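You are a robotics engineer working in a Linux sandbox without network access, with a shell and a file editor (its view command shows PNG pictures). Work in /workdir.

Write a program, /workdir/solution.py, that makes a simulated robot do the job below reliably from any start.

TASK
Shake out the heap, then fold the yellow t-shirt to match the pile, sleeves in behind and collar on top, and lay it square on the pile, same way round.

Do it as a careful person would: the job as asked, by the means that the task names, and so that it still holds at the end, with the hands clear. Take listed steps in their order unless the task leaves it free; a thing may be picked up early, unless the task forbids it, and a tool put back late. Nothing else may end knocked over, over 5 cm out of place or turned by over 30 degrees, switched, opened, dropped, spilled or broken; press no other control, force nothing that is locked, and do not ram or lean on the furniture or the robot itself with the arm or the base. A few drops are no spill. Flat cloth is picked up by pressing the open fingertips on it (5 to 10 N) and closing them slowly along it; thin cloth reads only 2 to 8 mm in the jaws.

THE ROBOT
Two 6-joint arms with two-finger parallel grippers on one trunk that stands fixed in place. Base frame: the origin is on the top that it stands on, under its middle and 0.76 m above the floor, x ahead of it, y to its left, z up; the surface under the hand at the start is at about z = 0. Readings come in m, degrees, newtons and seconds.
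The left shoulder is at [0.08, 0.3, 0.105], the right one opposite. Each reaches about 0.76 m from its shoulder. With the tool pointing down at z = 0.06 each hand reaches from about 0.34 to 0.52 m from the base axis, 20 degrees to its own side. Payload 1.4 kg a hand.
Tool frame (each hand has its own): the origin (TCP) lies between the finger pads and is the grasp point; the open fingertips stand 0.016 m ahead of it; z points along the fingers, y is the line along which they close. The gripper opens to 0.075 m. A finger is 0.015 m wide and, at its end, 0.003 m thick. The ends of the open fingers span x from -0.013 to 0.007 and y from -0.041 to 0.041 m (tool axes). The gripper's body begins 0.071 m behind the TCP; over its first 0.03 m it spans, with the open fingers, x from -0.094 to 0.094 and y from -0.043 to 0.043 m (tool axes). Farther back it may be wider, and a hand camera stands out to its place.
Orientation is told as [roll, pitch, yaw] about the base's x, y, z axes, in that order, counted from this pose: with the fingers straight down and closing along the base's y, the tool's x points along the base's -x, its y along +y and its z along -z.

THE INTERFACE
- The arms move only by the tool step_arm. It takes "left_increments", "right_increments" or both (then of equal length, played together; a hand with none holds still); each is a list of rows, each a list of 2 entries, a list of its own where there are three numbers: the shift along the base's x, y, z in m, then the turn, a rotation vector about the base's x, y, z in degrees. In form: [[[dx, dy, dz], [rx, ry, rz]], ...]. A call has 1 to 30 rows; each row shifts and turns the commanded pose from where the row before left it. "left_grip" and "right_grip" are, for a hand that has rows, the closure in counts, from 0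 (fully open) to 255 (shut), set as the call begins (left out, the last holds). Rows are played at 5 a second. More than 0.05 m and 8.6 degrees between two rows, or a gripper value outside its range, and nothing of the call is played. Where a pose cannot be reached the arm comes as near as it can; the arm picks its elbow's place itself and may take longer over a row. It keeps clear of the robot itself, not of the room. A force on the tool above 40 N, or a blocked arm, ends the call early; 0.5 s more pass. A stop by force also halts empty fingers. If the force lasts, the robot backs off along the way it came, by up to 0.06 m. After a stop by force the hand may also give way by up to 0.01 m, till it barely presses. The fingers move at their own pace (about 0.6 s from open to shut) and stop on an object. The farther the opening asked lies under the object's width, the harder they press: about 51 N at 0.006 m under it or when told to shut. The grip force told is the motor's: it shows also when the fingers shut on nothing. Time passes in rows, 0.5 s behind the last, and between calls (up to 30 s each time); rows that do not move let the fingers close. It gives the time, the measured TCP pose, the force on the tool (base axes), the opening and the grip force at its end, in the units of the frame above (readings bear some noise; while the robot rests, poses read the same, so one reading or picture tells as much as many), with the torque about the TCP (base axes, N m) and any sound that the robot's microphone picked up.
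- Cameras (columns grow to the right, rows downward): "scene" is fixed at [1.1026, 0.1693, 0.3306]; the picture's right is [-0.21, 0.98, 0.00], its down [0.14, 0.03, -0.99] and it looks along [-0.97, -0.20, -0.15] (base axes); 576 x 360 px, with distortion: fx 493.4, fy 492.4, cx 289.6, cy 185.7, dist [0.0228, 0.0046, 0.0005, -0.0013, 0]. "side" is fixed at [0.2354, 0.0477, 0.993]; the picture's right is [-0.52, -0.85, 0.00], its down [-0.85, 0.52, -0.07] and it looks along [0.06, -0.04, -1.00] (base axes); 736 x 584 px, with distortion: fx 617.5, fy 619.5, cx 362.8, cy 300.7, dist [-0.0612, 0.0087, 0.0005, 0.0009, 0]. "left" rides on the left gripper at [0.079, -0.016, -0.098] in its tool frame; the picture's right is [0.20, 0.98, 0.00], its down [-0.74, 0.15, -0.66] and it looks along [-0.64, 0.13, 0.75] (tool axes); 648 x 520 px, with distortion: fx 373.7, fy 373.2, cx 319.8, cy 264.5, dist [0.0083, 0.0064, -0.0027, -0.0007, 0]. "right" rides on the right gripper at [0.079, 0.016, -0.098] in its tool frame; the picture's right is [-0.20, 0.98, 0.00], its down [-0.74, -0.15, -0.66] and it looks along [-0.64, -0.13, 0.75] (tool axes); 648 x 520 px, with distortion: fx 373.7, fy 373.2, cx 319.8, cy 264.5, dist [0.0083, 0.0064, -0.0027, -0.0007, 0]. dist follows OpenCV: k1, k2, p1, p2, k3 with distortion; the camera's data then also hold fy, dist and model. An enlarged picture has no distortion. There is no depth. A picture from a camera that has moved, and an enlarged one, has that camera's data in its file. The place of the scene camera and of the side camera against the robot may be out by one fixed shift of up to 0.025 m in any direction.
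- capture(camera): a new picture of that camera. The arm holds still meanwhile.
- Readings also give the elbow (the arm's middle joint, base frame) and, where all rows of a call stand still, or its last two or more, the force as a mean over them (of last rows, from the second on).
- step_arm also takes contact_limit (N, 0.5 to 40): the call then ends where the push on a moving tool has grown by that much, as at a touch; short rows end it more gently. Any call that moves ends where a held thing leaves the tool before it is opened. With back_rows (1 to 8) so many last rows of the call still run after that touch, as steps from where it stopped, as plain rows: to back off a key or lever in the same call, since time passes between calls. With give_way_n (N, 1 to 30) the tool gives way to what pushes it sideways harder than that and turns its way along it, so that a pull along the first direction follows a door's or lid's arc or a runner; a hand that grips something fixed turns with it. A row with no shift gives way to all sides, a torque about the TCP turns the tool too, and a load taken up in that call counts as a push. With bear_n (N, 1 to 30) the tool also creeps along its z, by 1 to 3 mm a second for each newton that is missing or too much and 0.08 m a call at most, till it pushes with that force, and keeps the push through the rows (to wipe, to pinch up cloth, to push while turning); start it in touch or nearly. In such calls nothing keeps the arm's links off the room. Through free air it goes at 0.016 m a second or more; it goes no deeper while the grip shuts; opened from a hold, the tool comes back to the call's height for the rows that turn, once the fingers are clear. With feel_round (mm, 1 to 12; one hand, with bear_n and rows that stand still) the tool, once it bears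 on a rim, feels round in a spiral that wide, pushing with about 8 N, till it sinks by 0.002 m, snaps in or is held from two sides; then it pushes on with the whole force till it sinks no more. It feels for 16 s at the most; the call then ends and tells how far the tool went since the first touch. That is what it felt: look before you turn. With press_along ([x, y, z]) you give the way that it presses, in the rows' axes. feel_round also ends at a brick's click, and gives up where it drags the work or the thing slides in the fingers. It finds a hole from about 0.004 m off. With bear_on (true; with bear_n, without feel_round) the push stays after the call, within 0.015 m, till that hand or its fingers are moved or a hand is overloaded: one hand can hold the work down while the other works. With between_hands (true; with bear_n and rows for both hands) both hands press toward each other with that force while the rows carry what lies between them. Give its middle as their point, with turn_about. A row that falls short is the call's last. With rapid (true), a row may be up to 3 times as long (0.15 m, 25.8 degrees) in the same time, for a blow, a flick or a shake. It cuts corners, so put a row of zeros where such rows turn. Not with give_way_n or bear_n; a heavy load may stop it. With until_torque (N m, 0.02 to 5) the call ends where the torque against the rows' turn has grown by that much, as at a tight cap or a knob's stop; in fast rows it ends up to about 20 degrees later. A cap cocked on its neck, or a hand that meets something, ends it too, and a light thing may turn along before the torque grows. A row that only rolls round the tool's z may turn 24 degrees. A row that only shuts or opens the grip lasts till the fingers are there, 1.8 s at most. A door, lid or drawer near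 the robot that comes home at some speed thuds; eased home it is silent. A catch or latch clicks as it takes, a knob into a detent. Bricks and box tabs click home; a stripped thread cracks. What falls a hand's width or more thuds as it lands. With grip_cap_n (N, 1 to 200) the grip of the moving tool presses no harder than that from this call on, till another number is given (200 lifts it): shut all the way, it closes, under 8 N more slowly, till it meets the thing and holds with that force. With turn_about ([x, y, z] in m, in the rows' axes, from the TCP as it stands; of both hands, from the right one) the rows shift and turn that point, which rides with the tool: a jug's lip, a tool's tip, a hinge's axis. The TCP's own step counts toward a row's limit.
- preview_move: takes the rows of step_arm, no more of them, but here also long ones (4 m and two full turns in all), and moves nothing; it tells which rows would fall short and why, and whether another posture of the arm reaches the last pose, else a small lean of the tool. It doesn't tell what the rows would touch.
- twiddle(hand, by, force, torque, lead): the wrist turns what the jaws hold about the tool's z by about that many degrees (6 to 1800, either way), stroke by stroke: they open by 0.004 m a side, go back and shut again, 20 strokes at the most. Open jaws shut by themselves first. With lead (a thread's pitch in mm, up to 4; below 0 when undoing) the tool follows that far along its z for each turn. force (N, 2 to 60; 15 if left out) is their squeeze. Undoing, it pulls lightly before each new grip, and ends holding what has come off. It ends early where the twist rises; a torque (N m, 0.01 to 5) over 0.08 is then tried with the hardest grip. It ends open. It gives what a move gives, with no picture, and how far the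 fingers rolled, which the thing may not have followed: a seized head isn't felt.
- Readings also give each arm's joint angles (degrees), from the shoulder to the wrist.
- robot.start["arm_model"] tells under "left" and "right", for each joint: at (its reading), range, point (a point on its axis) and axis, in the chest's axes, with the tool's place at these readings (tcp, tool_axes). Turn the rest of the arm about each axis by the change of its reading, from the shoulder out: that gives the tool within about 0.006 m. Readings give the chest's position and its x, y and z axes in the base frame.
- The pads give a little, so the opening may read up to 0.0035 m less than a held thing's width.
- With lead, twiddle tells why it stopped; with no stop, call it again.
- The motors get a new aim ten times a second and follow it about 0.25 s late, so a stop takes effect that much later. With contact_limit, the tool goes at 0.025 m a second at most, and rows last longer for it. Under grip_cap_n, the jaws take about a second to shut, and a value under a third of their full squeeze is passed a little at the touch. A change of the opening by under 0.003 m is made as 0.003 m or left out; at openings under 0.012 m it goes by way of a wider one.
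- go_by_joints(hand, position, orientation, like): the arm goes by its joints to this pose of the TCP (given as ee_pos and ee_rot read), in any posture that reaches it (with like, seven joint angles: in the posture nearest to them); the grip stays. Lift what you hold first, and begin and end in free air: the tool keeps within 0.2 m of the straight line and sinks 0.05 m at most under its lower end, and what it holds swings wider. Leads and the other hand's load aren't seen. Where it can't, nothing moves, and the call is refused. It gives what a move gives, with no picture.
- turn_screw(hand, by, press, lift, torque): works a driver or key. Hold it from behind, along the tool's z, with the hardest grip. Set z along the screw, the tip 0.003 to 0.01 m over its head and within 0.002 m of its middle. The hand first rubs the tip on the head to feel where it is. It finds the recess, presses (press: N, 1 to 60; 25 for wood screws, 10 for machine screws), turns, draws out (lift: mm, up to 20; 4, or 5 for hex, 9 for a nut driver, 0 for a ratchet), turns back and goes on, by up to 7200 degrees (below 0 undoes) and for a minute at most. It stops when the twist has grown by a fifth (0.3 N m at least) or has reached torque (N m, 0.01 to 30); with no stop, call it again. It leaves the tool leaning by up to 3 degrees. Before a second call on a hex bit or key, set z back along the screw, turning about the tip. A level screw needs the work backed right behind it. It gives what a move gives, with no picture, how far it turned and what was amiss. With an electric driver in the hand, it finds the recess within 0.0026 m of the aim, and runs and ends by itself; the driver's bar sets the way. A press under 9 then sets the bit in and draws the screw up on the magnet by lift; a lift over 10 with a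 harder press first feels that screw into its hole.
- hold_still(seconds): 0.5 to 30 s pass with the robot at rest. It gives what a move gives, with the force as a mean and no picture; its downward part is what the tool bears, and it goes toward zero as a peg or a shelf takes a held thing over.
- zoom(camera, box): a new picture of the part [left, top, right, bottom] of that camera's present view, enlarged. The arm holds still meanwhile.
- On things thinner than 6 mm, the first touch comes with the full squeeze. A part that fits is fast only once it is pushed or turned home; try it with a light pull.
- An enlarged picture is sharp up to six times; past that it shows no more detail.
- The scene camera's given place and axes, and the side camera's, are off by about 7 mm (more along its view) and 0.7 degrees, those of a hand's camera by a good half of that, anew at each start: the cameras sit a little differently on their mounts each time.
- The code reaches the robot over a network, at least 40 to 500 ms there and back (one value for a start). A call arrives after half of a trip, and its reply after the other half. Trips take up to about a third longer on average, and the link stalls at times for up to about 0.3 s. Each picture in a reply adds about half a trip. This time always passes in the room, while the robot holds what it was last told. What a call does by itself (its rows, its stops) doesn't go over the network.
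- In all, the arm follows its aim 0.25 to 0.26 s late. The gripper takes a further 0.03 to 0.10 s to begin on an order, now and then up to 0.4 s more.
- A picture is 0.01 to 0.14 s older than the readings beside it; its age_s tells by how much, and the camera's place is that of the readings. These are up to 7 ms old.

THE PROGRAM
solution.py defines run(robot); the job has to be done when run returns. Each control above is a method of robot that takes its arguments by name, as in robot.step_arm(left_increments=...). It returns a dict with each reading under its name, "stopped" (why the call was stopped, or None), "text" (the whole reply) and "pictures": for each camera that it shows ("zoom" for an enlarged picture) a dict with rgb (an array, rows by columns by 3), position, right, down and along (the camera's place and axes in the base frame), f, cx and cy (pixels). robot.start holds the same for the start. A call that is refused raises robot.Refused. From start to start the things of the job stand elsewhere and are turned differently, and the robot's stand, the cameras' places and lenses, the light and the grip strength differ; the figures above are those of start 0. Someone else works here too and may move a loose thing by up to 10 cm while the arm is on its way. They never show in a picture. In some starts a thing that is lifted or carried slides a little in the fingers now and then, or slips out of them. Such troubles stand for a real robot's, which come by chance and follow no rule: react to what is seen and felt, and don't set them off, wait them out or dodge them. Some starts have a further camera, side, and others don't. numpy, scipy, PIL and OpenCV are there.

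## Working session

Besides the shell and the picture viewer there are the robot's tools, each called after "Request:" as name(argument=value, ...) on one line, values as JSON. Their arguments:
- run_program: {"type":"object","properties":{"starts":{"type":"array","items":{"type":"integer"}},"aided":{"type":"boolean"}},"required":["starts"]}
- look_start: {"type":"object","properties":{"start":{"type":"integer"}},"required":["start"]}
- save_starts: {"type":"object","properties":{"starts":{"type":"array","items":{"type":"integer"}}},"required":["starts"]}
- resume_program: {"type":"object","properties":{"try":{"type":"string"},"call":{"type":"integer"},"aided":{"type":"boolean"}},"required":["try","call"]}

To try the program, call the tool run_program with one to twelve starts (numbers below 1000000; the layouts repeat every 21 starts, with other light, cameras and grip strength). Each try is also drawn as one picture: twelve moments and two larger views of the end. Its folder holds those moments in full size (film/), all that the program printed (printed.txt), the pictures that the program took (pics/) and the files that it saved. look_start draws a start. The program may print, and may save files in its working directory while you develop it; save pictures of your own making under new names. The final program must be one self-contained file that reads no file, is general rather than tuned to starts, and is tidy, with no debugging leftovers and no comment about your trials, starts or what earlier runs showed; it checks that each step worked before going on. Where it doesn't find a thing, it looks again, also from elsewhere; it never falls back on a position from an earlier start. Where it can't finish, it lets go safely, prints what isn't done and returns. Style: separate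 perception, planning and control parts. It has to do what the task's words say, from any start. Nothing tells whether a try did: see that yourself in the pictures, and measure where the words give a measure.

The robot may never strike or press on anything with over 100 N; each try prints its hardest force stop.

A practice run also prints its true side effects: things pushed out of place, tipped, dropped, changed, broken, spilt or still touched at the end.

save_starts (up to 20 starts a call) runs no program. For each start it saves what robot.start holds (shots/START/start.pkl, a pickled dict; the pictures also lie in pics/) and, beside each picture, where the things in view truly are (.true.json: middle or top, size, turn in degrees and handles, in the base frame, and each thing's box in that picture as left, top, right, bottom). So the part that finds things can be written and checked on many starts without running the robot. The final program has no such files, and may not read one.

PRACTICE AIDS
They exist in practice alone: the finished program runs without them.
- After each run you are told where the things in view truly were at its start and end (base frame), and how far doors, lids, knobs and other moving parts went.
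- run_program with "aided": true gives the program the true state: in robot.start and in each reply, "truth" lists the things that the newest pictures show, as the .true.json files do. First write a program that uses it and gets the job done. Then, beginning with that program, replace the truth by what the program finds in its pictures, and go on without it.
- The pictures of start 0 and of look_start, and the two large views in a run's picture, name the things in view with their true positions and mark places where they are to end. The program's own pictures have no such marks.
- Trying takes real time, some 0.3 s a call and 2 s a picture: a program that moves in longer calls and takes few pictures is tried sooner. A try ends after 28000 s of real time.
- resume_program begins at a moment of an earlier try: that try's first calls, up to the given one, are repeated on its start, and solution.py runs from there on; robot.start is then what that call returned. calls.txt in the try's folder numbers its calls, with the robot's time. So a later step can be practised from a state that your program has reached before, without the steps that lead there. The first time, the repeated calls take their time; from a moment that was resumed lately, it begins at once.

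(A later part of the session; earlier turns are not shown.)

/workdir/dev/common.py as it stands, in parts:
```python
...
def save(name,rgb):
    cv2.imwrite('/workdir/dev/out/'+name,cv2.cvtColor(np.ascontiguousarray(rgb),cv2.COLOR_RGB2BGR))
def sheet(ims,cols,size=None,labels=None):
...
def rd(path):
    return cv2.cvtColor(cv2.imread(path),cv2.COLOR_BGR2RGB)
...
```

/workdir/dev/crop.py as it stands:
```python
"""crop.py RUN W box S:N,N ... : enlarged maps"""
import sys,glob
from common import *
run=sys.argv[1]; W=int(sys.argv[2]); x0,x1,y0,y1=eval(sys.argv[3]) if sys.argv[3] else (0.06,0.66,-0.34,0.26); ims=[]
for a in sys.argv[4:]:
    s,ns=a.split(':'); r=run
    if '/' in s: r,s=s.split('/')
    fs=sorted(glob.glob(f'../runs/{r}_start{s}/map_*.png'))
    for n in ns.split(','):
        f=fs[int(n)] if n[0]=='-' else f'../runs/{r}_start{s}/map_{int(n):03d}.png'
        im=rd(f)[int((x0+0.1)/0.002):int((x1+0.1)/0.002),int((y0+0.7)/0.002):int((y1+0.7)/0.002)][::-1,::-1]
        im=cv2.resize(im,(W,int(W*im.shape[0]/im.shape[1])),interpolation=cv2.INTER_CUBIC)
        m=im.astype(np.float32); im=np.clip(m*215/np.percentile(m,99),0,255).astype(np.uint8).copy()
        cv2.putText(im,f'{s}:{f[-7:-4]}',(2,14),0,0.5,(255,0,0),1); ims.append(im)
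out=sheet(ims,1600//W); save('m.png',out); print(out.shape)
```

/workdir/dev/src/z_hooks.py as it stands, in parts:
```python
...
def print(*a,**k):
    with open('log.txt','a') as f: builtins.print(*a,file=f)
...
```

```bash
cd /workdir/dev; cat src/b_perception.py
```

```text
# ======================================================================================
# Perception
# ======================================================================================

CELL = 0.002                                # the maps' grid; rows run along x, columns along y
MAP_ORIGIN, MAP_SHAPE = vec(-0.1, -0.7), (540, 700)
CLOTH_Z, STRIP_Z, FOLDED_Z = 0.004, 0.009, 0.013     # how high the cloth's edges lie, fold by fold

# Half the shirt's outline: u from the collar's tips toward the hem, t from the middle.
TOP_EDGE = [(0.015, 0), (0.012, 0.035), (0.0, 0.054), (0.010, 0.064), (0.037, 0.137)]
SLEEVE = [(0.037, 0.137), (0.066, 0.195), (0.102, 0.252), (0.188, 0.207), (0.185, 0.168)]
BODY = [(0.185, 0.168), (0.45, 0.153), (0.45, 0)]
SHIRT_LENGTH, HEM_HALF = BODY[1]
FOLDED = TOP_EDGE[:4] + [(0.022, 0.093), (0.213, 0.083), (0.222, 0.074), (0.223, 0)]
FOLDED_LENGTH, FOLDED_WIDTH, PILE_TOP = 0.223, 0.186, 0.042
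FOLDED_MIDDLE = vec(FOLDED_LENGTH / 2, 0)

STRIP_HALF = 0.081, 0.077                   # at the collar and at the hem

COLLAR_SHOWS, FRONT_SHOWS, HEM_SHOWS = 2.65, 0.052, 1.4
PILE_BERTH = 0.035

UNSEEN, OTHER, TABLE, SHIRT, PILE_BLUE, PILE_GREEN = range(6)


def mirrored(half):
    """Both halves of an outline that begins or ends on the middle line."""
    half = np.array(half, float)
    return np.vstack([half[::-1] * (1, -1), half])


SHIRT_OUTLINE = resample(mirrored(TOP_EDGE + SLEEVE[1:] + BODY[1:]), 0.006)
FOLDED_OUTLINE = resample(mirrored(FOLDED), 0.006)


def cell_of(xy):
    return (np.asarray(xy) - MAP_ORIGIN) / CELL


def place_of(cells):
    return np.asarray(cells) * CELL + MAP_ORIGIN


MAP_PLACES = place_of(np.moveaxis(np.indices(MAP_SHAPE), 0, -1)).astype(np.float32)


def sample(grid, xy):
    """A map's values at these places."""
    cells = np.moveaxis(cell_of(xy), -1, 0)
    return ndimage.map_coordinates(grid, cells, order=1, mode="nearest", output=np.float32)


def disc(radius):
    return cv2.getStructuringElement(cv2.MORPH_ELLIPSE, (2 * radius + 1,) * 2)


def grown(mask, radius):
    return cv2.dilate(mask.astype(np.uint8), disc(radius)) > 0


def opened(mask, radius):
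    return cv2.morphologyEx(mask.astype(np.uint8), cv2.MORPH_OPEN, disc(radius)) > 0


def closed(mask, radius):
    return cv2.morphologyEx(mask.astype(np.uint8), cv2.MORPH_CLOSE, disc(radius)) > 0


def depth_in(mask):
    """The distance from a mask's border in cells: positive inside, negative outside."""
    inside = cv2.distanceTransform(mask.astype(np.uint8), cv2.DIST_L2, 5)
    outside = cv2.distanceTransform((~mask).astype(np.uint8), cv2.DIST_L2, 5)
    return np.clip(np.where(mask, inside - 0.5, 0.5 - outside), -1e3, 1e3)


def border_of(mask):
    """The outer border of a mask's largest patch, as (row, column), in order."""
    contours = cv2.findContours(mask.astype(np.uint8), cv2.RETR_EXTERNAL, cv2.CHAIN_APPROX_NONE)[0]
    return max(contours, key=cv2.contourArea)[:, 0, ::-1].astype(float)


def classify(rgb):
    """What each pixel shows, by its colour against the grey of the table."""
    log = np.log(cv2.GaussianBlur(rgb, (0, 0), 0.7).astype(np.float32) + 6)
    red, yellow, light = log[..., 0] - log[..., 1], log[..., 1] - log[..., 2], log[..., 1]
    grey = (np.abs(red) < 0.15) & (yellow > -0.22) & (yellow < 0.12) & (light > math.log(95))
    if grey.mean() > 0.03:
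        red, yellow = red - np.median(red[grey]), yellow - np.median(yellow[grey])
    labels = np.full(light.shape, OTHER, np.uint8)
    labels[(np.abs(red) < 0.09) & (red + yellow < 0.13) & (yellow > -0.14)] = TABLE
    labels[(red < -0.2) & (yellow < -0.1)] = PILE_BLUE
    labels[(red < -0.17) & (yellow > 0.05)] = PILE_GREEN
    labels[(yellow > 0.58) & (red > 0.02) & (red < 0.5) & (yellow > 1.9 * red)] = SHIRT
    return labels


class View:
    """One picture, with the geometry that lays it on the table."""

    def __init__(self, name, picture, bodies=(), shift=(0, 0)):
        self.name, self.rgb = name, picture["rgb"]
        self.position = np.asarray(picture["position"], float)
        self.axes = np.array([picture[k] for k in ("right", "down", "along")], float)
        self.focal = vec(picture["f"], picture.get("fy") or picture["f"])
        self.centre = vec(picture["cx"], picture["cy"])
        dist = picture.get("dist")
        self.dist = np.zeros(5) if dist is None else np.asarray(dist, float)
        self.labels = classify(self.rgb)
        for body in bodies:
            self._hide(body)
        self.position = self.position + at(shift, 0)

    def _hide(self, body):
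        """Marks what a part of the robot may cover as unseen, unless it is plainly cloth."""
        body = body[(body - self.position) @ self.axes[2] > 0.02]
        if len(body) > 2:
            cover = np.zeros(self.labels.shape, np.uint8)
            cv2.fillConvexPoly(cover, cv2.convexHull(self.pixels(body).astype(np.int32)), 1)
            self.labels[(cover > 0) & (self.labels < SHIRT)] = UNSEEN

    def camera(self, change=None):
        """The camera's place and axes after a small turn (degrees) and shift."""
        if change is None:
            return self.position, self.axes
        turn = Rotation.from_rotvec(change[:3], degrees=True).as_matrix()
        return self.position + change[3:], self.axes @ turn.T

    def pixels(self, points, change=None):
        position, axes = self.camera(change)
        d = (points - position) @ axes.T
        depth = np.maximum(d[..., 2], 1e-3)
        x, y = np.clip(d[..., 0] / depth, -3, 3), np.clip(d[..., 1] / depth, -3, 3)
        k1, k2, p1, p2, _ = self.dist
        r2 = x * x + y * y
        scale = 1 + k1 * r2 + k2 * r2 * r2
        return np.stack([x * scale + 2 * p1 * x * y + p2 * (r2 + 2 * x * x),
                         y * scale + 2 * p2 * x * y + p1 * (r2 + 2 * y * y)], -1) * self.focal + self.centre

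    def rays(self, pixels):
        matrix = np.array([[self.focal[0], 0, self.centre[0]], [0, self.focal[1], self.centre[1]], [0, 0, 1]])
        flat = cv2.undistortPoints(np.asarray(pixels, float).reshape(-1, 1, 2), matrix, self.dist)[:, 0]
        return np.c_[flat, np.ones(len(flat))]

    def ground(self, rays, z, change=None):
        position, axes = self.camera(change)
        d = rays @ axes
        return position + d * ((z - position[2]) / np.minimum(d[:, 2], -0.05))[:, None]

    def laid(self, image, z, smooth=False):
        """An image of this picture's size, laid on the map at this height."""
        step = 10
        coarse = place_of(np.moveaxis(np.indices(np.array(MAP_SHAPE) // step), 0, -1) * step + (step - 1) / 2)
        uv = self.pixels(np.dstack([coarse, np.full(coarse.shape[:2], z)])).astype(np.float32)
        uv = cv2.resize(uv, MAP_SHAPE[::-1], interpolation=cv2.INTER_LINEAR)
        return cv2.remap(image, uv[..., 0], uv[..., 1], cv2.INTER_LINEAR if smooth else cv2.INTER_NEAREST)

    def steepness(self):
        """For each cell of the map, the sine of the angle under which the camera sees it."""
        return self.position[2] / np.hypot(norm(MAP_PLACES - self.position[:2]), self.position[2])


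def patch_near(mask, place, least_area):
    """The patch of a mask that lies nearest to a place, or None."""
    count, index, stats, centres = cv2.connectedComponentsWithStats(opened(mask, 1).astype(np.uint8))
    large = [k for k in range(1, count) if stats[k, cv2.CC_STAT_AREA] * CELL ** 2 >= least_area]
    if not large:
        return None
    return index == min(large, key=lambda k: norm(place_of(centres[k, ::-1]) - place))


def shirt_in(labels, place):
    """The shirt's silhouette on a map of labels: the yellow patch near the place, holes filled."""
    patch = patch_near(closed(labels == SHIRT, 2), place, 0.006)
    if patch is None or norm(MAP_PLACES[patch].mean(0) - place) > 0.42:
        return None
    return ndimage.binary_fill_holes(patch)


def align(views, place, z):
    """Corrects the hand cameras' poses so that all views agree on the shirt's outline."""
    marks = []
    for view in views:
        labels = view.laid(view.labels, z)
        shirt = shirt_in(labels, place)
        if shirt is None:
            continue
        known = ~grown(labels == UNSEEN, 3)
        border = border_of(shirt).astype(int)
        border = border[known[tuple(border.T)]][::4]
        if len(border) > 15:
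            rays = view.rays(view.pixels(np.c_[place_of(border), np.full(len(border), z)]))
            marks.append((view, rays, depth_in(shirt) * CELL, known.astype(np.float32)))
    loose = [view for view, *_ in marks if view.name in HANDS]
    if len(marks) < 2:
        return
    spread = vec(2.5, 2.5, 2.5, 0.006, 0.006, 0.006)

    def misfit(x, scale):
        change = {view: x[6 * k:6 * k + 6] * spread for k, view in enumerate(loose)}
        terms = [x]
        for view, rays, _, _ in marks:
            points = view.ground(rays, z, change.get(view))
            for other, _, depth, known in marks:
                if other is not view:
                    position, axes = other.camera(change.get(other))
                    seen_at = other.ground((points - position) @ axes.T, z)[:, :2]
                    gap = (sample(depth, seen_at) - CELL / 2) / scale
                    terms.append(np.arctan(gap) * sample(known, seen_at))
        return np.concatenate(terms)

    x = np.zeros(6 * len(loose))
    for scale in (0.02, 0.005):
        x = optimize.least_squares(misfit, x + 1e-3, args=(scale,), max_nfev=10,
                                   jac=lambda x, scale: slopes(misfit, x, scale)).x
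    for k, view in enumerate(loose):
        view.position, view.axes = view.camera(x[6 * k:6 * k + 6] * spread)


def slopes(function, x, *args):
    here = function(x, *args)
    return np.stack([(function(x + 0.02 * e, *args) - here) / 0.02 for e in np.eye(len(x))], -1)


class Scene:
    """The views of one moment, merged into a map of the table."""

    def __init__(self, views, place, z=CLOTH_Z):
        self.views, self.z = views, z
        self.labels, self.light = self.merged(z)
        self.shirt = shirt_in(self.labels, place)
        if self.shirt is not None:
            self.depth = depth_in(self.shirt) * CELL
            self.points = MAP_PLACES[self.shirt].astype(float)
            self.centre, self.area = self.points.mean(0), len(self.points) * CELL ** 2
            self.border = place_of(border_of(self.shirt))
            self.seen = sample(grown(self.labels == UNSEEN, 3), self.border) < 0.5

    def merged(self, z):
        """Labels and brightness at this height, each cell from the view that sees it best."""
        labels, light = np.zeros(MAP_SHAPE, np.uint8), np.zeros(MAP_SHAPE, np.float32)
        best = np.zeros(MAP_SHAPE)
        for view in self.views:
            own = view.laid(view.labels, z)
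            merit = np.where(own == UNSEEN, 0, view.steepness() + (view.name == "side"))
            better = merit > best
            labels[better], best[better] = own[better], merit[better]
            light[better] = view.laid(view.rgb.mean(2).astype(np.float32), z, smooth=True)[better]
        return labels, light

    def whole(self):
        return self.shirt is not None and self.seen.mean() > 0.985


def smooth_border(scene):
    """The silhouette's border in even steps of one cell."""
    border = ndimage.gaussian_filter1d(scene.border, 1.0, axis=0, mode="wrap")
    return resample(np.vstack([border, border[:1]]), CELL)[:-1]


Corner = namedtuple("Corner", "merit place inward edges")


def corners_of(scene, reach=0.028):
    """The silhouette's sharp corners, best first: (merit, place, inward direction, its two edges)."""
    border, n = smooth_border(scene), int(reach / CELL)
    back, ahead = np.roll(border, n, 0) - border, np.roll(border, -n, 0) - border
    cosine = (back * ahead).sum(1) / (norm(back) * norm(ahead) + 1e-9)
    crooked = np.zeros(len(border))
    for sign, chord in ((1, back), (-1, ahead)):
        for k in range(3, n - 1, 2):
            d = np.roll(border, sign * k, 0) - border
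            off = np.abs(d[:, 0] * chord[:, 1] - d[:, 1] * chord[:, 0]) / (norm(chord) + 1e-9)
            crooked = np.maximum(crooked, off)
    convex = sample(scene.depth, border + (back + ahead) / 3) > 0
    seen = sample(grown(scene.labels == UNSEEN, 4), border) < 0.5
    merit = np.minimum(cosine, 0.05) - 90 * crooked + 6 * norm(border - scene.centre)
    peaks = (cosine == ndimage.maximum_filter1d(cosine, n, mode="wrap")) & (cosine > -0.7) & convex & seen
    found = []
    for i in np.flatnonzero(peaks):
        edges = back[i] / norm(back[i]), ahead[i] / norm(ahead[i])
        found.append(Corner(merit[i], border[i], angle_of(edges[0] + edges[1]), [angle_of(e) for e in edges]))
    return sorted(found, key=lambda corner: -corner.merit)


Collar = namedtuple("Collar", "frame merit front")


def inward_along(scene, border):
    """For each place of the silhouette's border, the direction into the cloth."""
    onward = np.roll(border, -2, 0) - np.roll(border, 2, 0)
    inward = onward[:, ::-1] * (1, -1) / (norm(onward)[:, None] + 1e-9)
    return inward * np.sign(np.mean(sample(scene.depth, border + 0.006 * inward)))


def find_collar(scene, expected=None):
    """The stretch of the silhouette's border that is most like the collar: a hollow arc between
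    two tips, with a seam behind it. Less will do where it is expected."""
    border, shade = smooth_border(scene), shade_of(scene.light, scene.shirt)
    inward = inward_along(scene, border)
    middle = (np.roll(border, 6, 0) + np.roll(border, -6, 0)) / 2
    pointed = np.clip(((middle - border) * inward).sum(1) / 0.005, 0, 1)
    seams = np.array([sample(shade, border + d * inward) for d in np.arange(0.009, 0.0165, 0.0015)])
    best = (-math.inf, None)
    for length in range(44, 64, 2):
        index = (np.arange(len(border))[:, None] + np.arange(length + 1)) % len(border)
        arcs = border[index] - border[index[:, :1]]
        width = norm(arcs[:, -1])[:, None] + 1e-9
        along = arcs[:, -1] / width
        across = along[:, ::-1] * (1, -1)
        across *= np.sign((across * inward[index[:, length // 2]]).sum(1))[:, None]
        bow = 1 - (2 * np.einsum("npi,ni->np", arcs, along) / width - 1) ** 2
        offset = np.einsum("npi,ni->np", arcs, across)
        hollow = (offset * bow).sum(1) / ((bow * bow).sum(1) + 1e-9)
        rough = (offset - hollow[:, None] * bow).std(1)
        seam = np.percentile(seams[:, index[:, 7:-7]], 35, axis=2).max(0)
        merit = (np.clip(seam / 0.03, -1, 1.3) + np.minimum(hollow / 0.01, 1) - np.maximum(hollow - 0.022, 0) / 0.01
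                 + 0.6 * (pointed[index[:, 0]] + pointed[index[:, -1]]) - rough / 0.003)
        if expected is not None:
            merit += np.clip(2 - norm(border[index[:, length // 2]] - expected) / 0.04, 0, 1)
        i = merit.argmax()
        if merit[i] > best[0]:
            best = (merit[i], Frame(border[index[i, [0, -1]]].mean(0), angle_of(across[i])))
    merit, frame = best
    return Collar(frame, merit, neckline_strength(shade, frame))


# A straight stretch of the border. merit: how like the hem it is; ends: left and right, looking into the cloth.
Edge = namedtuple("Edge", "merit ends")


def find_edges(scene, collar):
    """The border's straight stretches of about the hem's length, the one most like the hem first."""
    border, shade = smooth_border(scene), shade_of(scene.light, scene.shirt)
    inward = inward_along(scene, border)
    polygon = cv2.approxPolyDP(border.astype(np.float32), 0.006, True)[:, 0]
    edges = []
    for first, last in itertools.permutations([norm(border - p).argmin() for p in polygon], 2):
        index = (first + np.arange((last - first) % len(border) + 1)) % len(border)
        ends = border[[first, last]]
        length, chord = norm(ends[1] - ends[0]), Frame(ends[0], angle_of(ends[1] - ends[0]))
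        crooked = np.abs(chord.local(border[index])[:, 1]).max()
        if not 0.2 < length < 0.36 or crooked > 0.03 or len(index) * CELL > 1.2 * length:
            continue
        sense = 1 if inward[index].sum(0) @ chord.axes[1] > 0 else -1
        into = sense * chord.axes[1]
        beyond = border[[first - 18, (last + 18) % len(border)]] - ends
        turns = np.degrees(np.arctan2(beyond @ into, (beyond @ chord.axes[0]) * (-1, 1)))
        stitch = max(np.median(sample(shade, border[index[5:-5]] + d * into)) for d in np.arange(0.009, 0.014, 0.0015))
        merit = (np.clip(turns / 80, -1, 1).sum() - abs(length - 0.29) / 0.2 - crooked / 0.04
                 + 0.5 * np.clip(stitch / 0.02, 0, 1))
        if collar.merit > COLLAR_SHOWS:
            merit += np.clip((collar.frame.local(ends.mean(0))[0] - 0.27) / 0.08, -2, 0.5)
        edges.append(Edge(merit, ends[::sense]))
    return sorted(edges, key=lambda edge: -edge.merit)


Folded = namedtuple("Folded", "frame seen misfit sure")


def find_folded(mask, hidden, light, angles=range(0, 360, 30)):
    """A folded shirt's frame, the share of its outline that is seen, the misfit there, and
    whether its neckline bears the direction out."""
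    depth, known = depth_in(mask) * CELL, (~grown(hidden, 3)).astype(np.float32)

    def frame_at(x):
        return Frame(Frame(x[:2] * 0.01, x[2] * 3).world(-FOLDED_MIDDLE), x[2] * 3)

    def gaps(x):
        outline = frame_at(x).world(FOLDED_OUTLINE)
        seen = sample(known, outline)
        return np.r_[np.arctan(sample(depth, outline) / 0.008) * seen, 0.6 * (1 - seen)]

    shade, fits = shade_of(light, mask), []
    for angle in angles:
        fit = optimize.least_squares(gaps, vec(*MAP_PLACES[mask].mean(0) * 100, angle / 3),
                                     jac=lambda x: slopes(gaps, x), max_nfev=15)
        fits.append((fit.cost, frame_at(fit.x)))
    fits = [(cost, frame, neckline_strength(shade, frame)) for cost, frame in sorted(fits, key=lambda f: f[0])[:6]]
    _, frame, neckline = min(fits, key=lambda fit: fit[0] - 500 * min(fit[2], 0.04))
    outline = frame.world(FOLDED_OUTLINE)
    seen = sample(known, outline) > 0.5
    misfit = np.abs(sample(depth, outline[seen])).mean() if seen.any() else math.inf
    return Folded(frame, seen.mean(), misfit, neckline > 0.025)


def find_pile(scene):
    """The pile's top shirt, or None."""
    labels, light = scene.merged(PILE_TOP - 0.004)
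    top = patch_near(closed(labels == PILE_BLUE, 2), vec(0.35, 0), 0.012)
    if top is None:
        return None
    return find_folded(ndimage.binary_fill_holes(top), (labels == UNSEEN) | (labels == SHIRT), light)


def shade_of(light, mask, sizes=(0.8, 4)):
    """How much darker each cell of a garment is than the cloth around it; the sizes are in cells."""
    inner = (~grown(~mask, 2)).astype(np.float32)
    log = np.log(light + 5)
    near, far = (cv2.GaussianBlur(log * inner, (0, 0), s) / (cv2.GaussianBlur(inner, (0, 0), s) + 1e-4)
                 for s in sizes)
    return (far - near) * inner


def neckline_strength(shade, frame):
    """How plainly the deep front neckline shows below the collar's tips at this frame."""
    a = np.radians(np.linspace(-62, 62, 30))
    depth, width, aside = (g[..., None] for g in np.meshgrid(
        np.arange(0.048, 0.076, 0.002), (0.056, 0.062, 0.068), np.arange(-0.008, 0.009, 0.004)))
    arcs = np.stack([depth * np.cos(a), width * np.sin(a) + aside], -1)
    return float(np.median(sample(shade, frame.world(arcs)), -1).max())


def border_place(scene, start, toward, length):
    """The place that far along the silhouette's border from a start."""
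    border = smooth_border(scene)
    i = norm(border - start).argmin()
    sense = 1 if (border[(i + 8) % len(border)] - border[i - 8]) @ toward > 0 else -1
    return border[(i + sense * round(length / CELL)) % len(border)]


def inward_at(scene, place):
    """The direction in which one gets deepest into the silhouette from a place."""
    ways = np.array([unit(angle) for angle in range(0, 360, 15)])
    return ways[sample(scene.depth, place + 0.015 * ways).argmax()]


def filling(outline, step=0.01):
    """Points that fill an outline evenly."""
    outline = np.asarray(outline, np.float32)
    grid = np.stack(np.meshgrid(*(np.arange(lo + step / 2, hi, step)
                                  for lo, hi in zip(outline.min(0), outline.max(0)))), -1).reshape(-1, 2)
    return grid[[cv2.pointPolygonTest(outline, tuple(map(float, p)), False) > 0 for p in grid]]


def strip_half(u):
    """Half the width that the shirt is to have once its sides are folded in."""
    return np.interp(u, (0, SHIRT_LENGTH), STRIP_HALF)


def extent(points, frame, side, stations):
    """How far points reach to one side of a frame's middle line, at stations along it."""
    u, t = frame.local(points).T
    return np.array([(side * t[np.abs(u - station) < 0.005]).max(initial=0) for station in stations])


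def line_through(x, y):
    """The slope and the offset of the line that suits most of the points."""
    i, j = np.triu_indices(len(x), len(x) // 3)
    slope = np.median((y[j] - y[i]) / (x[j] - x[i]))
    return vec(slope, np.median(y - slope * x))


Laid = namedtuple("Laid", "frame length folded wide narrow whole rumpled")


def lying_length(scene, frame):
    u, t = frame.local(scene.points).T
    return min(u[np.abs(t - lane) < 0.012].max(initial=0) for lane in (-0.05, 0, 0.05))


def find_laid(scene, collar):
    """The shirt as it lies at full length: its frame and length; the sides that are folded in; for each
    side the most by which it is wider and narrower than its fold would be; the share of the body that
    is there; and how plainly wrinkles show down its middle. None if it lies too short for that."""
    frame = Frame(collar.frame.origin, angle_of(scene.centre - collar.frame.origin))
    for _ in range(4):
        flank = np.arange(0.22, max(lying_length(scene, frame) - 0.045, 0.3), 0.005)
        slope = np.mean([side * line_through(flank, extent(scene.points, frame, side, flank))[0] for side in (1, -1)])
        frame = Frame(frame.origin, frame.angle + math.degrees(np.clip(slope, -0.2, 0.2)))
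    if lying_length(scene, frame) < 0.36:
        return None
    folded = [side for side in (1, -1) if np.median(extent(scene.points, frame, side, flank)) < 0.122]
    for _ in range(2):
        stations = np.arange(0.04, max(lying_length(scene, frame), 0.36) - 0.045, 0.01)
        edges = {side: extent(scene.points, frame, side, stations) for side in (1, -1)}
        if folded:
            slope, aside = np.mean([side * line_through(stations, edges[side] - strip_half(stations))
                                    for side in folded], 0)
            aside += (len(folded) == 1) * np.clip(frame.local(collar.frame.origin)[1] - aside, -0.005, 0.005)
        else:
            slope, aside = np.median(((edges[1] - edges[-1]) / 2 / stations)[stations > 0.25]), 0
        frame = Frame(frame.world((0, aside)), frame.angle + math.degrees(slope))
    length = lying_length(scene, frame)
    excess = {side: extent(scene.points, frame, side, stations) - strip_half(stations) for side in edges}
    u, t = BODY_FILLING.T
    body = BODY_FILLING[(u < length) & np.all([side * t < 0.07 for side in folded] + [u > 0], 0)]
    middle = filling(mirrored([(0.085, 0.1), (max(length, 0.36) - 0.04, 0.1)]), 0.004)
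    return Laid(frame, length, folded, {side: over.max() for side, over in excess.items()},
                {side: -over.min() for side, over in excess.items()},
                np.mean(sample(scene.depth, frame.world(body)) > -0.004),
                np.percentile(np.abs(sample(shade_of(scene.light, scene.shirt, (1.5, 6)), frame.world(middle))), 97))


BODY_FILLING = filling(mirrored(TOP_EDGE[:4] + [(0.03, 0.1), (0.2, 0.145), (SHIRT_LENGTH, 0.135), (SHIRT_LENGTH, 0)]))
Package = namedtuple("Package", "frame length width stray misfit sure")


def find_package(scene, angle):
    """The folded shirt: its frame, set about its middle as that of the pile is; its size; the most by
    which anything sticks out; how far its outline is from that of the pile's shirts; and whether its
    neckline shows."""
    folded = find_folded(scene.shirt, scene.labels == UNSEEN, scene.light, [angle])
    border = folded.frame.local(scene.border)
    low, high = np.percentile(border, (2, 98), axis=0)
    stray = np.abs(np.percentile(border, (0, 100), axis=0) - np.percentile(border, (5, 95), axis=0)).max()
    frame = Frame(folded.frame.world((low + high) / 2 - FOLDED_MIDDLE), folded.frame.angle)
    return Package(frame, *(high - low), stray, folded.misfit, folded.sure)


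def untidiness(package):
    """How far a folded shirt is from being like those of the pile: over 1 if it is too far."""
    return max(abs(package.length - FOLDED_LENGTH) / 0.021, abs(package.width - FOLDED_WIDTH) / 0.025,
               package.stray / 0.015, package.misfit / 0.008, 1.2 * (not package.sure))


def off_square(scene, package, pile):
    """How far the folded shirt's edges and its direction are from those of the pile: over 1 if too far."""
    edges = np.percentile(pile.local(scene.border), (2, 98), axis=0)
    wished = [(0, -FOLDED_WIDTH / 2), (FOLDED_LENGTH, FOLDED_WIDTH / 2)]
    return max(np.abs(edges - wished).max() / 0.021, abs(wrap(package.frame.angle - pile.angle)) / 10)


def folded_mask(frame):
    mask = np.zeros(MAP_SHAPE, np.uint8)
    cv2.fillPoly(mask, [np.round(cell_of(frame.world(FOLDED_OUTLINE))[:, ::-1]).astype(np.int32)], 1)
    return mask > 0


def pile_stands(scene, frame):
    """Whether what shows of the pile's top, and of the table round it, still suits this frame."""
    labels = scene.merged(PILE_TOP - 0.004)[0]
    depth = depth_in(folded_mask(frame)) * CELL
    amiss = (labels == PILE_BLUE) & (depth < -0.012) | (labels == TABLE) & (depth > 0.008)
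    return opened(amiss, 1).sum() * CELL ** 2 < 0.0005


def offset_seen(scene, view, place, sag):
    """How far a close view shows the cloth near a place from where the scene has it, and the misfit left."""
    half, search, band = 60, 25, 0.008
    labels = view.laid(view.labels, scene.z + sag)
    near = np.clip(depth_in(closed(labels == SHIRT, 2)) * CELL, -band, band)
    spread = 0.03 + 0.5 * max(sample(scene.depth, place[None])[0], 0)
    weight = (~grown(labels == UNSEEN, 4) * np.where(np.abs(near) < band, 1, 0.1)
              * np.exp(-0.5 * (norm(MAP_PLACES - place) / spread) ** 2))
    row, column = np.round(cell_of(place)).astype(int)

    def window(grid, size):
        return cv2.getRectSubPix(grid.astype(np.float32), (2 * size + 1,) * 2, (float(column), float(row)))

    weight = window(weight, half)
    cost = cv2.matchTemplate(window(np.clip(scene.depth, -band, band), half + search), window(near, half),
                             cv2.TM_SQDIFF, mask=np.sqrt(weight)) / (weight.sum() + 1e-6)
    offsets = (search - np.moveaxis(np.indices(cost.shape), 0, -1)) * CELL
    best = np.unravel_index((cost + 4e-6 * np.log1p((norm(offsets) / 0.012) ** 2)).argmin(), cost.shape)
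    return offsets[best], math.sqrt(max(cost[best], 0))


class Room:
    """What is known of the table: where its top ends and where the pile and other things stand."""

    def __init__(self):
        self.labels = np.zeros(MAP_SHAPE, np.uint8)
        self.edge = self.pile = None

    def learn(self, scene):
        fresh = scene.labels != UNSEEN
        if scene.shirt is not None:
            fresh &= ~grown(scene.shirt, 4)
        self.labels[fresh] = scene.labels[fresh]
        self._measure()

    def learn_pile(self, frame):
        self.labels[folded_mask(frame)] = PILE_BLUE
        self._measure()

    def _measure(self):
        beyond = opened(closed((self.labels == OTHER) | (self.labels == SHIRT), 2), 10)
        self.edge = -depth_in(beyond) * CELL
        self.pile = -depth_in(opened(closed(self.labels >= PILE_BLUE, 3), 5)) * CELL

    def pile_place(self):
        return MAP_PLACES[self.pile < 0].mean(0) if (self.pile < 0).any() else None

    def free(self, places):
        """Whether the fingers can be set on the table at these places."""
        return (sample(self.edge, places) > 0.015) & (sample(self.pile, places) > PILE_BERTH)

    def ground(self, place):
        """The height of what cloth lies on at a place."""
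        return PILE_TOP * (sample(self.pile, place[None])[0] < -0.01)

    def cramped(self, places):
        """How badly the pile or the table's edge is in the way of fingers at these places."""
        return ((np.maximum(PILE_BERTH + 0.015 - sample(self.pile, places), 0) / 0.01) ** 2
                + (np.clip(0.03 - sample(self.edge, places), 0, 0.1) / 0.015) ** 2)

    def hazard(self, places):
        """How bad it is for cloth to lie at these places."""
        return (np.clip((0.015 - sample(self.edge, places)) / 0.03, 0, 4)
                + 1.5 * np.clip((0.015 - sample(self.pile, places)) / 0.03, 0, 2))
```

```bash
cd /workdir/dev; python3 crop.py 036 266 "(0.12,0.64,-0.26,0.16)" 2:48,71,85 29:47,71,85 5:64,93,107 4:126,153,171 13:65,94,108 35:84,115,129 3:96,120,134 37:113,164,185
```

```text
(1308, 1596, 3)
```

View /workdir/dev/out/m.png

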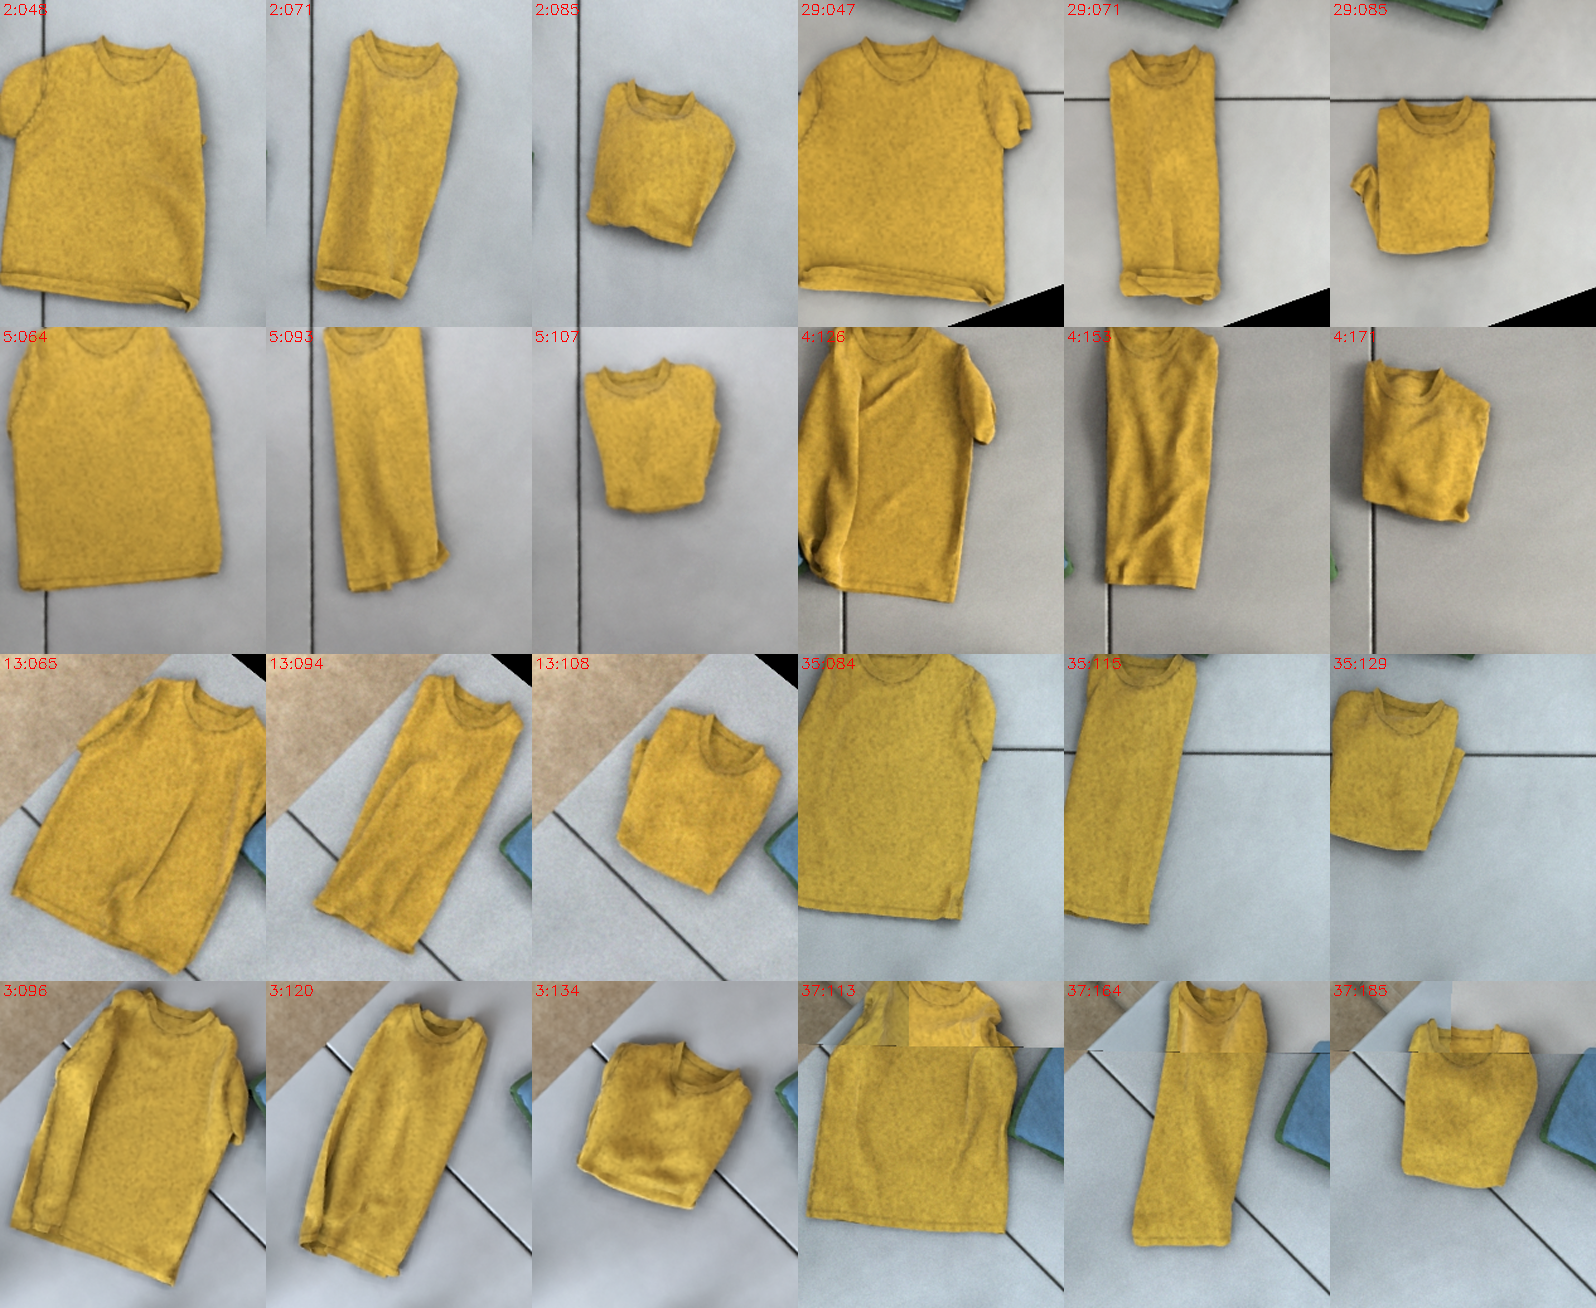

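```bash
cd /workdir/dev; ls; ls exps; ls ../runs | sed 's/_start/ /' | awk '{a[$1]=a[$1]" "$2} END{for(k in a) print k":"a[k]}' | sort; grep -h LOOK ../runs/036_start2/log.txt | sed -n 7p; tail -1 ../runs/036_start4/log.txt | cut -c1-900
```

```text
base0.py
base1.py
base2.py
build.py
common.py
crop.py
dry.py
ed.py
ex.py
exp7.py
exps
fake.py
fake2.py
fake3.py
fg.py
fit0.py
fit1.py
fit2.py
fit3.py
hemlist.py
kin0.py
layouts.py
look0.py
maps.py
out
pinches.py
plib.py
plib2.py
sc.py
shl.py
src
src_010
src_020
src_021
src_022
src_024
src_028
src_031
src_033
src_035
stages.py
story.py
t1.py
t10.py
t11.py
t12.py
t13.py
t14.py
t15.py
t16.py
t17.py
t18.py
t19.py
t2.py
t3.py
t4.py
t5.py
t6.py
t7.py
t8.py
t9.py
tr0.py
v.py
v2.py
v29.py
v3.py
v36.py
e1.py
e2.py
e3.py
e4.py
e5.py
e6.py
e7.py
e8.py
e9.py
r.py
r2.py
003: 6
004: 0 17 18 2 4 5
005: 0 17 19 2 20 4 5 6
006: 10 15 19 2 4 5 6 9
007: 0 1 11 13 14 17 2 4 8 9
008: 0 10 15 17 19 2 20 23 25 4 5 6
009: 0 10 15 17 19 2 20 23 25 4 5 6
010: 0 10 15 17 19 2 23 25 4 5 6 9
011: 2
012: 2
013: 2 4 5 6
014: 2
015: 2 4
016: 2
017: 2
018: 6
020: 2
021: 0 10 11 13 17 18 19 2 4 5 6 7
022: 5
023: 21 22 24 28 30 32 33 36 38 44 46 47
024: 47
025: 47
026: 47
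027: 47
028: 47
029: 12 16 19 2 20 26 27 3 31 34 39 4
030: 47
031: 47
032: 47
033: 47
034: 47
035: 47
036: 0 12 13 17 19 2 29 3 35 37 4 5
fk: 0 1 10 11 12 13 14 15 16 17 18 19 2 20 27 3 35 4 5 6 7 8 9
fk_dry: 
    LOOK 85 views 1 area 0.0414 centre [0.38, -0.041] shift [-0.016, -0.005] TRUTH c [0.375, -0.031, 0.021] top 0.058 open 0.29 neck [0.498, -0.04, 0.002] own [[0.419, -0.026, 0.001], [0.418, -0.105, 0.015], [0.423, -0.078, 0.032], [0.423, 0.022, 0.022]]
END {'yellow t-shirt': {'name': 'yellow t-shirt', 'centre': [0.45, 0.016, 0.021], 'corners': [[0.519, -0.098, 0.008], [0.583, 0.094, 0.019], [0.367, 0.1, 0.024], [0.334, -0.059, 0.012]], 'top_z': 0.055, 'own_corners': [[0.438, -0.03, 0.002], [0.458, -0.037, 0.001], [0.482, -0.006, 0.018], [0.495, 0.062, 0.001]], 'lies_open': 0.29, 'neck': [0.577, 0.028, 0.003]}, 'folded blue t-shirt': {'name': 'folded blue t-shirt', 'centre': [0.317, 0.276, 0.031], 'size': [0.189, 0.229, 0.021], 'yaw': -75.0, 'tilt': 0, 'foot_top_z': [0.021, 0.042]}, 'folded green t-shirt': {'name': 'folded green t-shirt', 'centre': [0.325, 0.257, 0.01], 'size': [0.189, 0.229, 0.021], 'yaw': -71.0, 'tilt': 0, 'foot_top_z': [-0.002, 0.022]}}
```

```bash
cd /workdir/dev; for r in $(ls ../runs | cut -c1-3 | sort -u); do d=$(ls -d ../runs/${r}_* | head -1); f=$d/log.txt; [ -f $f ] && echo "$r: $(grep -ohE '^ +(MOVE \S+|plan_\w+)' $f | awk '{print $NF}' | sed 's/plan_//' | uniq | tr '\n' ' ' | cut -c1-140)"; done; for d in src_*; do echo $d: $(grep -ohE '^def plan_\w+' $d/*.py | cut -c10- | tr '\n' ' '); done
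```

```text
005: 
006: 
007: 
008: draw 
009: draw shake draw 
010: draw shake draw shake draw shake 
012: tuck half 
013: 
014: 
015: 
016: 
017: 
018: 
020: 
021: draw shake draw shake 
022: tuck 
023: draw shake shake-hem tuck 
024: lay 
025: two 
026: shake-hem tuck 
027: two 
028: two 
029: draw shake shake-hem 
030: halve carry 
031: halve carry 
032: halve carry 
033: halve carry 
034: halve lift 
035: halve 
036: draw shake shake-hem tuck halve smooth-collar smooth shake-hem 
src_010: draw shake flap halving stacking
src_020: draw shake flap halving stacking
src_021: draw shake tuck halving drag
src_022: draw shake tuck halving drag
src_024: draw shake tuck lay drag
src_028: draw shake tuck lay drag
src_031: draw shake tuck pair halve carry
src_033: draw shake tuck pair halve carry
src_035: draw shake tuck pair halve carry liftls: cannot access '../runs/fk__*': No such file or directory
```

```bash
cd /workdir/dev; sed -n '/^def plan_flap/,/^def plan_stacking/p' src_020/c_planning.py | head -70; for r in 011 012 013 014 015 016 017 018 020; do for d in ../runs/${r}_*; do echo $d $(ls $d/map_*.png 2>/dev/null | wc -l); done; done | tr '\n' ';'; head -3 exps/e[1-6].py | cut -c1-200
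```

```text
def plan_flap(scene, frame, room, side, part):
    """Folds a part of one side in over the fold line: the sleeve, the hem's corner, or whatever
    stands out farthest. None if that part stands out no more."""
    local = frame.local(scene.points)
    u, over = local[:, 0], side * local[:, 1] - fold_line(local[:, 0])
    free = (sample(room.edge, scene.points) > 0.012) & (sample(scene.depth, scene.points) > FOLD_INSET - 0.002)
    merit = {"sleeve": over - 0.2 * u - (u > 0.24), "hem": over + 0.6 * u - (u < 0.3), "rest": over}[part]
    i = np.where(free, merit, -9).argmax()
    stands_out = over[i] + FOLD_INSET
    if stands_out < (0.016 if part == "rest" else 0.025):
        return None
    radius = stands_out - FOLD_INSET - FOLD_OPENING / 2
    target = frame.world((u[i], side * (fold_line(u[i]) - max(radius, 0) + 0.004)))
    options = []
    for hand, turn in itertools.product(HANDS, (0, 180)):
        grip, cost = level_grip(hand, scene.points[i], [frame.angle + turn], 30)
        end = way(target, 0.016 if part == "sleeve" else 0.012, *grip[3:])
        cost += 40 * max(0, norm(target - BASE[hand]) - 0.45) + 50 * norm(scene.points[i] - BASE[hand])
        leg = arc(grip, end, max(0.8 * radius, 0.03))
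        options.append((cost + 5 * strain_along(hand, leg), Move({hand: grip}, FOLD_OPENING, [{hand: leg}], 0.025, True)))
    return min(options, key=lambda option: option[0])[1]


def plan_halving(scene, frame):
    """Folds the strip in half."""
    local = frame.local(scene.points)
    length = np.percentile(local[np.abs(local[:, 1]) < 0.06, 0], 99.7)
    grips, legs = {}, {}
    if HALF_FOLD == "hem1":
        start, end = frame.world([(length - 0.018, 0), (2 * FOLDED_LENGTH - length + 0.04, 0)])
        options = [(hand, *level_grip(hand, start, [frame.angle + 90, frame.angle - 90], 70)) for hand in HANDS]
        hand, grip, _ = min(options, key=lambda option: option[2])
        grips[hand], legs[hand] = grip, arc(grip, way(end, 0.028, grip[3]), 0.15, 9)
    else:
        for hand in HANDS:
            t = 0.073 * SIDE[hand] * (1 if abs(wrap(frame.angle)) < 90 else -1)
            heading = wrap(2 * frame.angle) / 2
            if HALF_FOLD == "hem2":
                start, end = frame.world([(length - 0.016, t), (2 * FOLDED_LENGTH - length + 0.035, t)])
                turns = 0, 45 * SIDE[hand]
            else:
                start, end = frame.world([(0.035, t), (2 * FOLDED_LENGTH - 0.05, t)])
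                turns = 45 * SIDE[hand], 0
            grips[hand] = level_grip(hand, start, [heading + turns[0]], 10)[0]
            legs[hand] = arc(grips[hand], way(end, 0.026, heading + turns[1]), 0.15, 9)
    return Move(grips, FOLD_OPENING, [legs], 0.03, True)


def plan_stacking(crease, toward_collar, face_up, pile):
../runs/011_start2 0;../runs/012_start2 4;../runs/013_start2 0;../runs/013_start4 0;../runs/013_start5 0;../runs/013_start6 0;../runs/014_start2 5;../runs/015_start2 0;../runs/015_start4 0;../runs/016_start2 4;../runs/017_start2 2;../runs/018_start6 2;../runs/020_start2 2;==> exps/e1.py <==
PRE_SCENE=True
def plan_tuck(frame, side):
    options = []

==> exps/e2.py <==
def _survey(robot):
    rng=np.random.default_rng(int(robot.start['left_ee_pos'][0]*1e4)+int(robot.start['right_ee_pos'][2]*1e4))
    arms=Arms(robot); arms.step({h:[STILL]*3 for h in HANDS},0.02); out=[]; t0=_time.time()

==> exps/e3.py <==
ARM_GAP=0.03
def paced(legs, step):
    """Each hand's waypoints, filled in so that no step is longer than this or turns by much."""

==> exps/e4.py <==
Move = namedtuple("Move", "paths opening shake rides")
def best_move(options, opening, step, room, rides=True, **k):
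    paths, cost, worst = min((suited(legs, step, room, **k) for legs in options), key=lambda r: r[1] + r[2])

==> exps/e5.py <==
def drag_legs(hand, place, toward, stations, turn, slack=30):
    """stations: (xy, z, direction of the trailing cloth, lean)"""
    grip = level_grip(hand, place, [toward + turn], slack)[0]

==> exps/e6.py <==
def hem_corners(scene):
    cs=[c for c in corners_of(scene)]
    best=min(((abs(norm(a.place-b.place)-0.3)/0.02+np.abs(sample(scene.depth,np.linspace(a.place,b.place,20))).mean()/0.003+abs(wrap(a.inward-angle_of(b.place-a.place))-45)/20+abs(wrap(b.inward-angle_
```

```bash
cd /workdir/dev; python3 - <<'E'
from common import *
import glob
ims=[]
for r in ['012_start2','014_start2','016_start2','017_start2','018_start6','020_start2','024_start47','025_start47','027_start47','028_start47','030_start47','031_start47','032_start47','033_start47','034_start47','035_start47']:
    fs=sorted(glob.glob(f'../runs/{r}/map_*.png'))
    for f in fs[-3:]:
        im=rd(f); x0,x1,y0,y1=(0.08,0.64,-0.3,0.42)
        im=im[int((x0+0.1)/0.002):int((x1+0.1)/0.002),int((y0+0.7)/0.002):int((y1+0.7)/0.002)][::-1,::-1]
        im=cv2.resize(im,(200,int(200*im.shape[0]/im.shape[1])),interpolation=cv2.INTER_AREA); cv2.putText(im,r[:3]+':'+f[-7:-4],(2,12),0,0.45,(255,0,0),1); ims.append(im)
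out=sheet(ims,8); save('m.png',out); print(out.shape)
E
```

```text
(930, 1600, 3)
```

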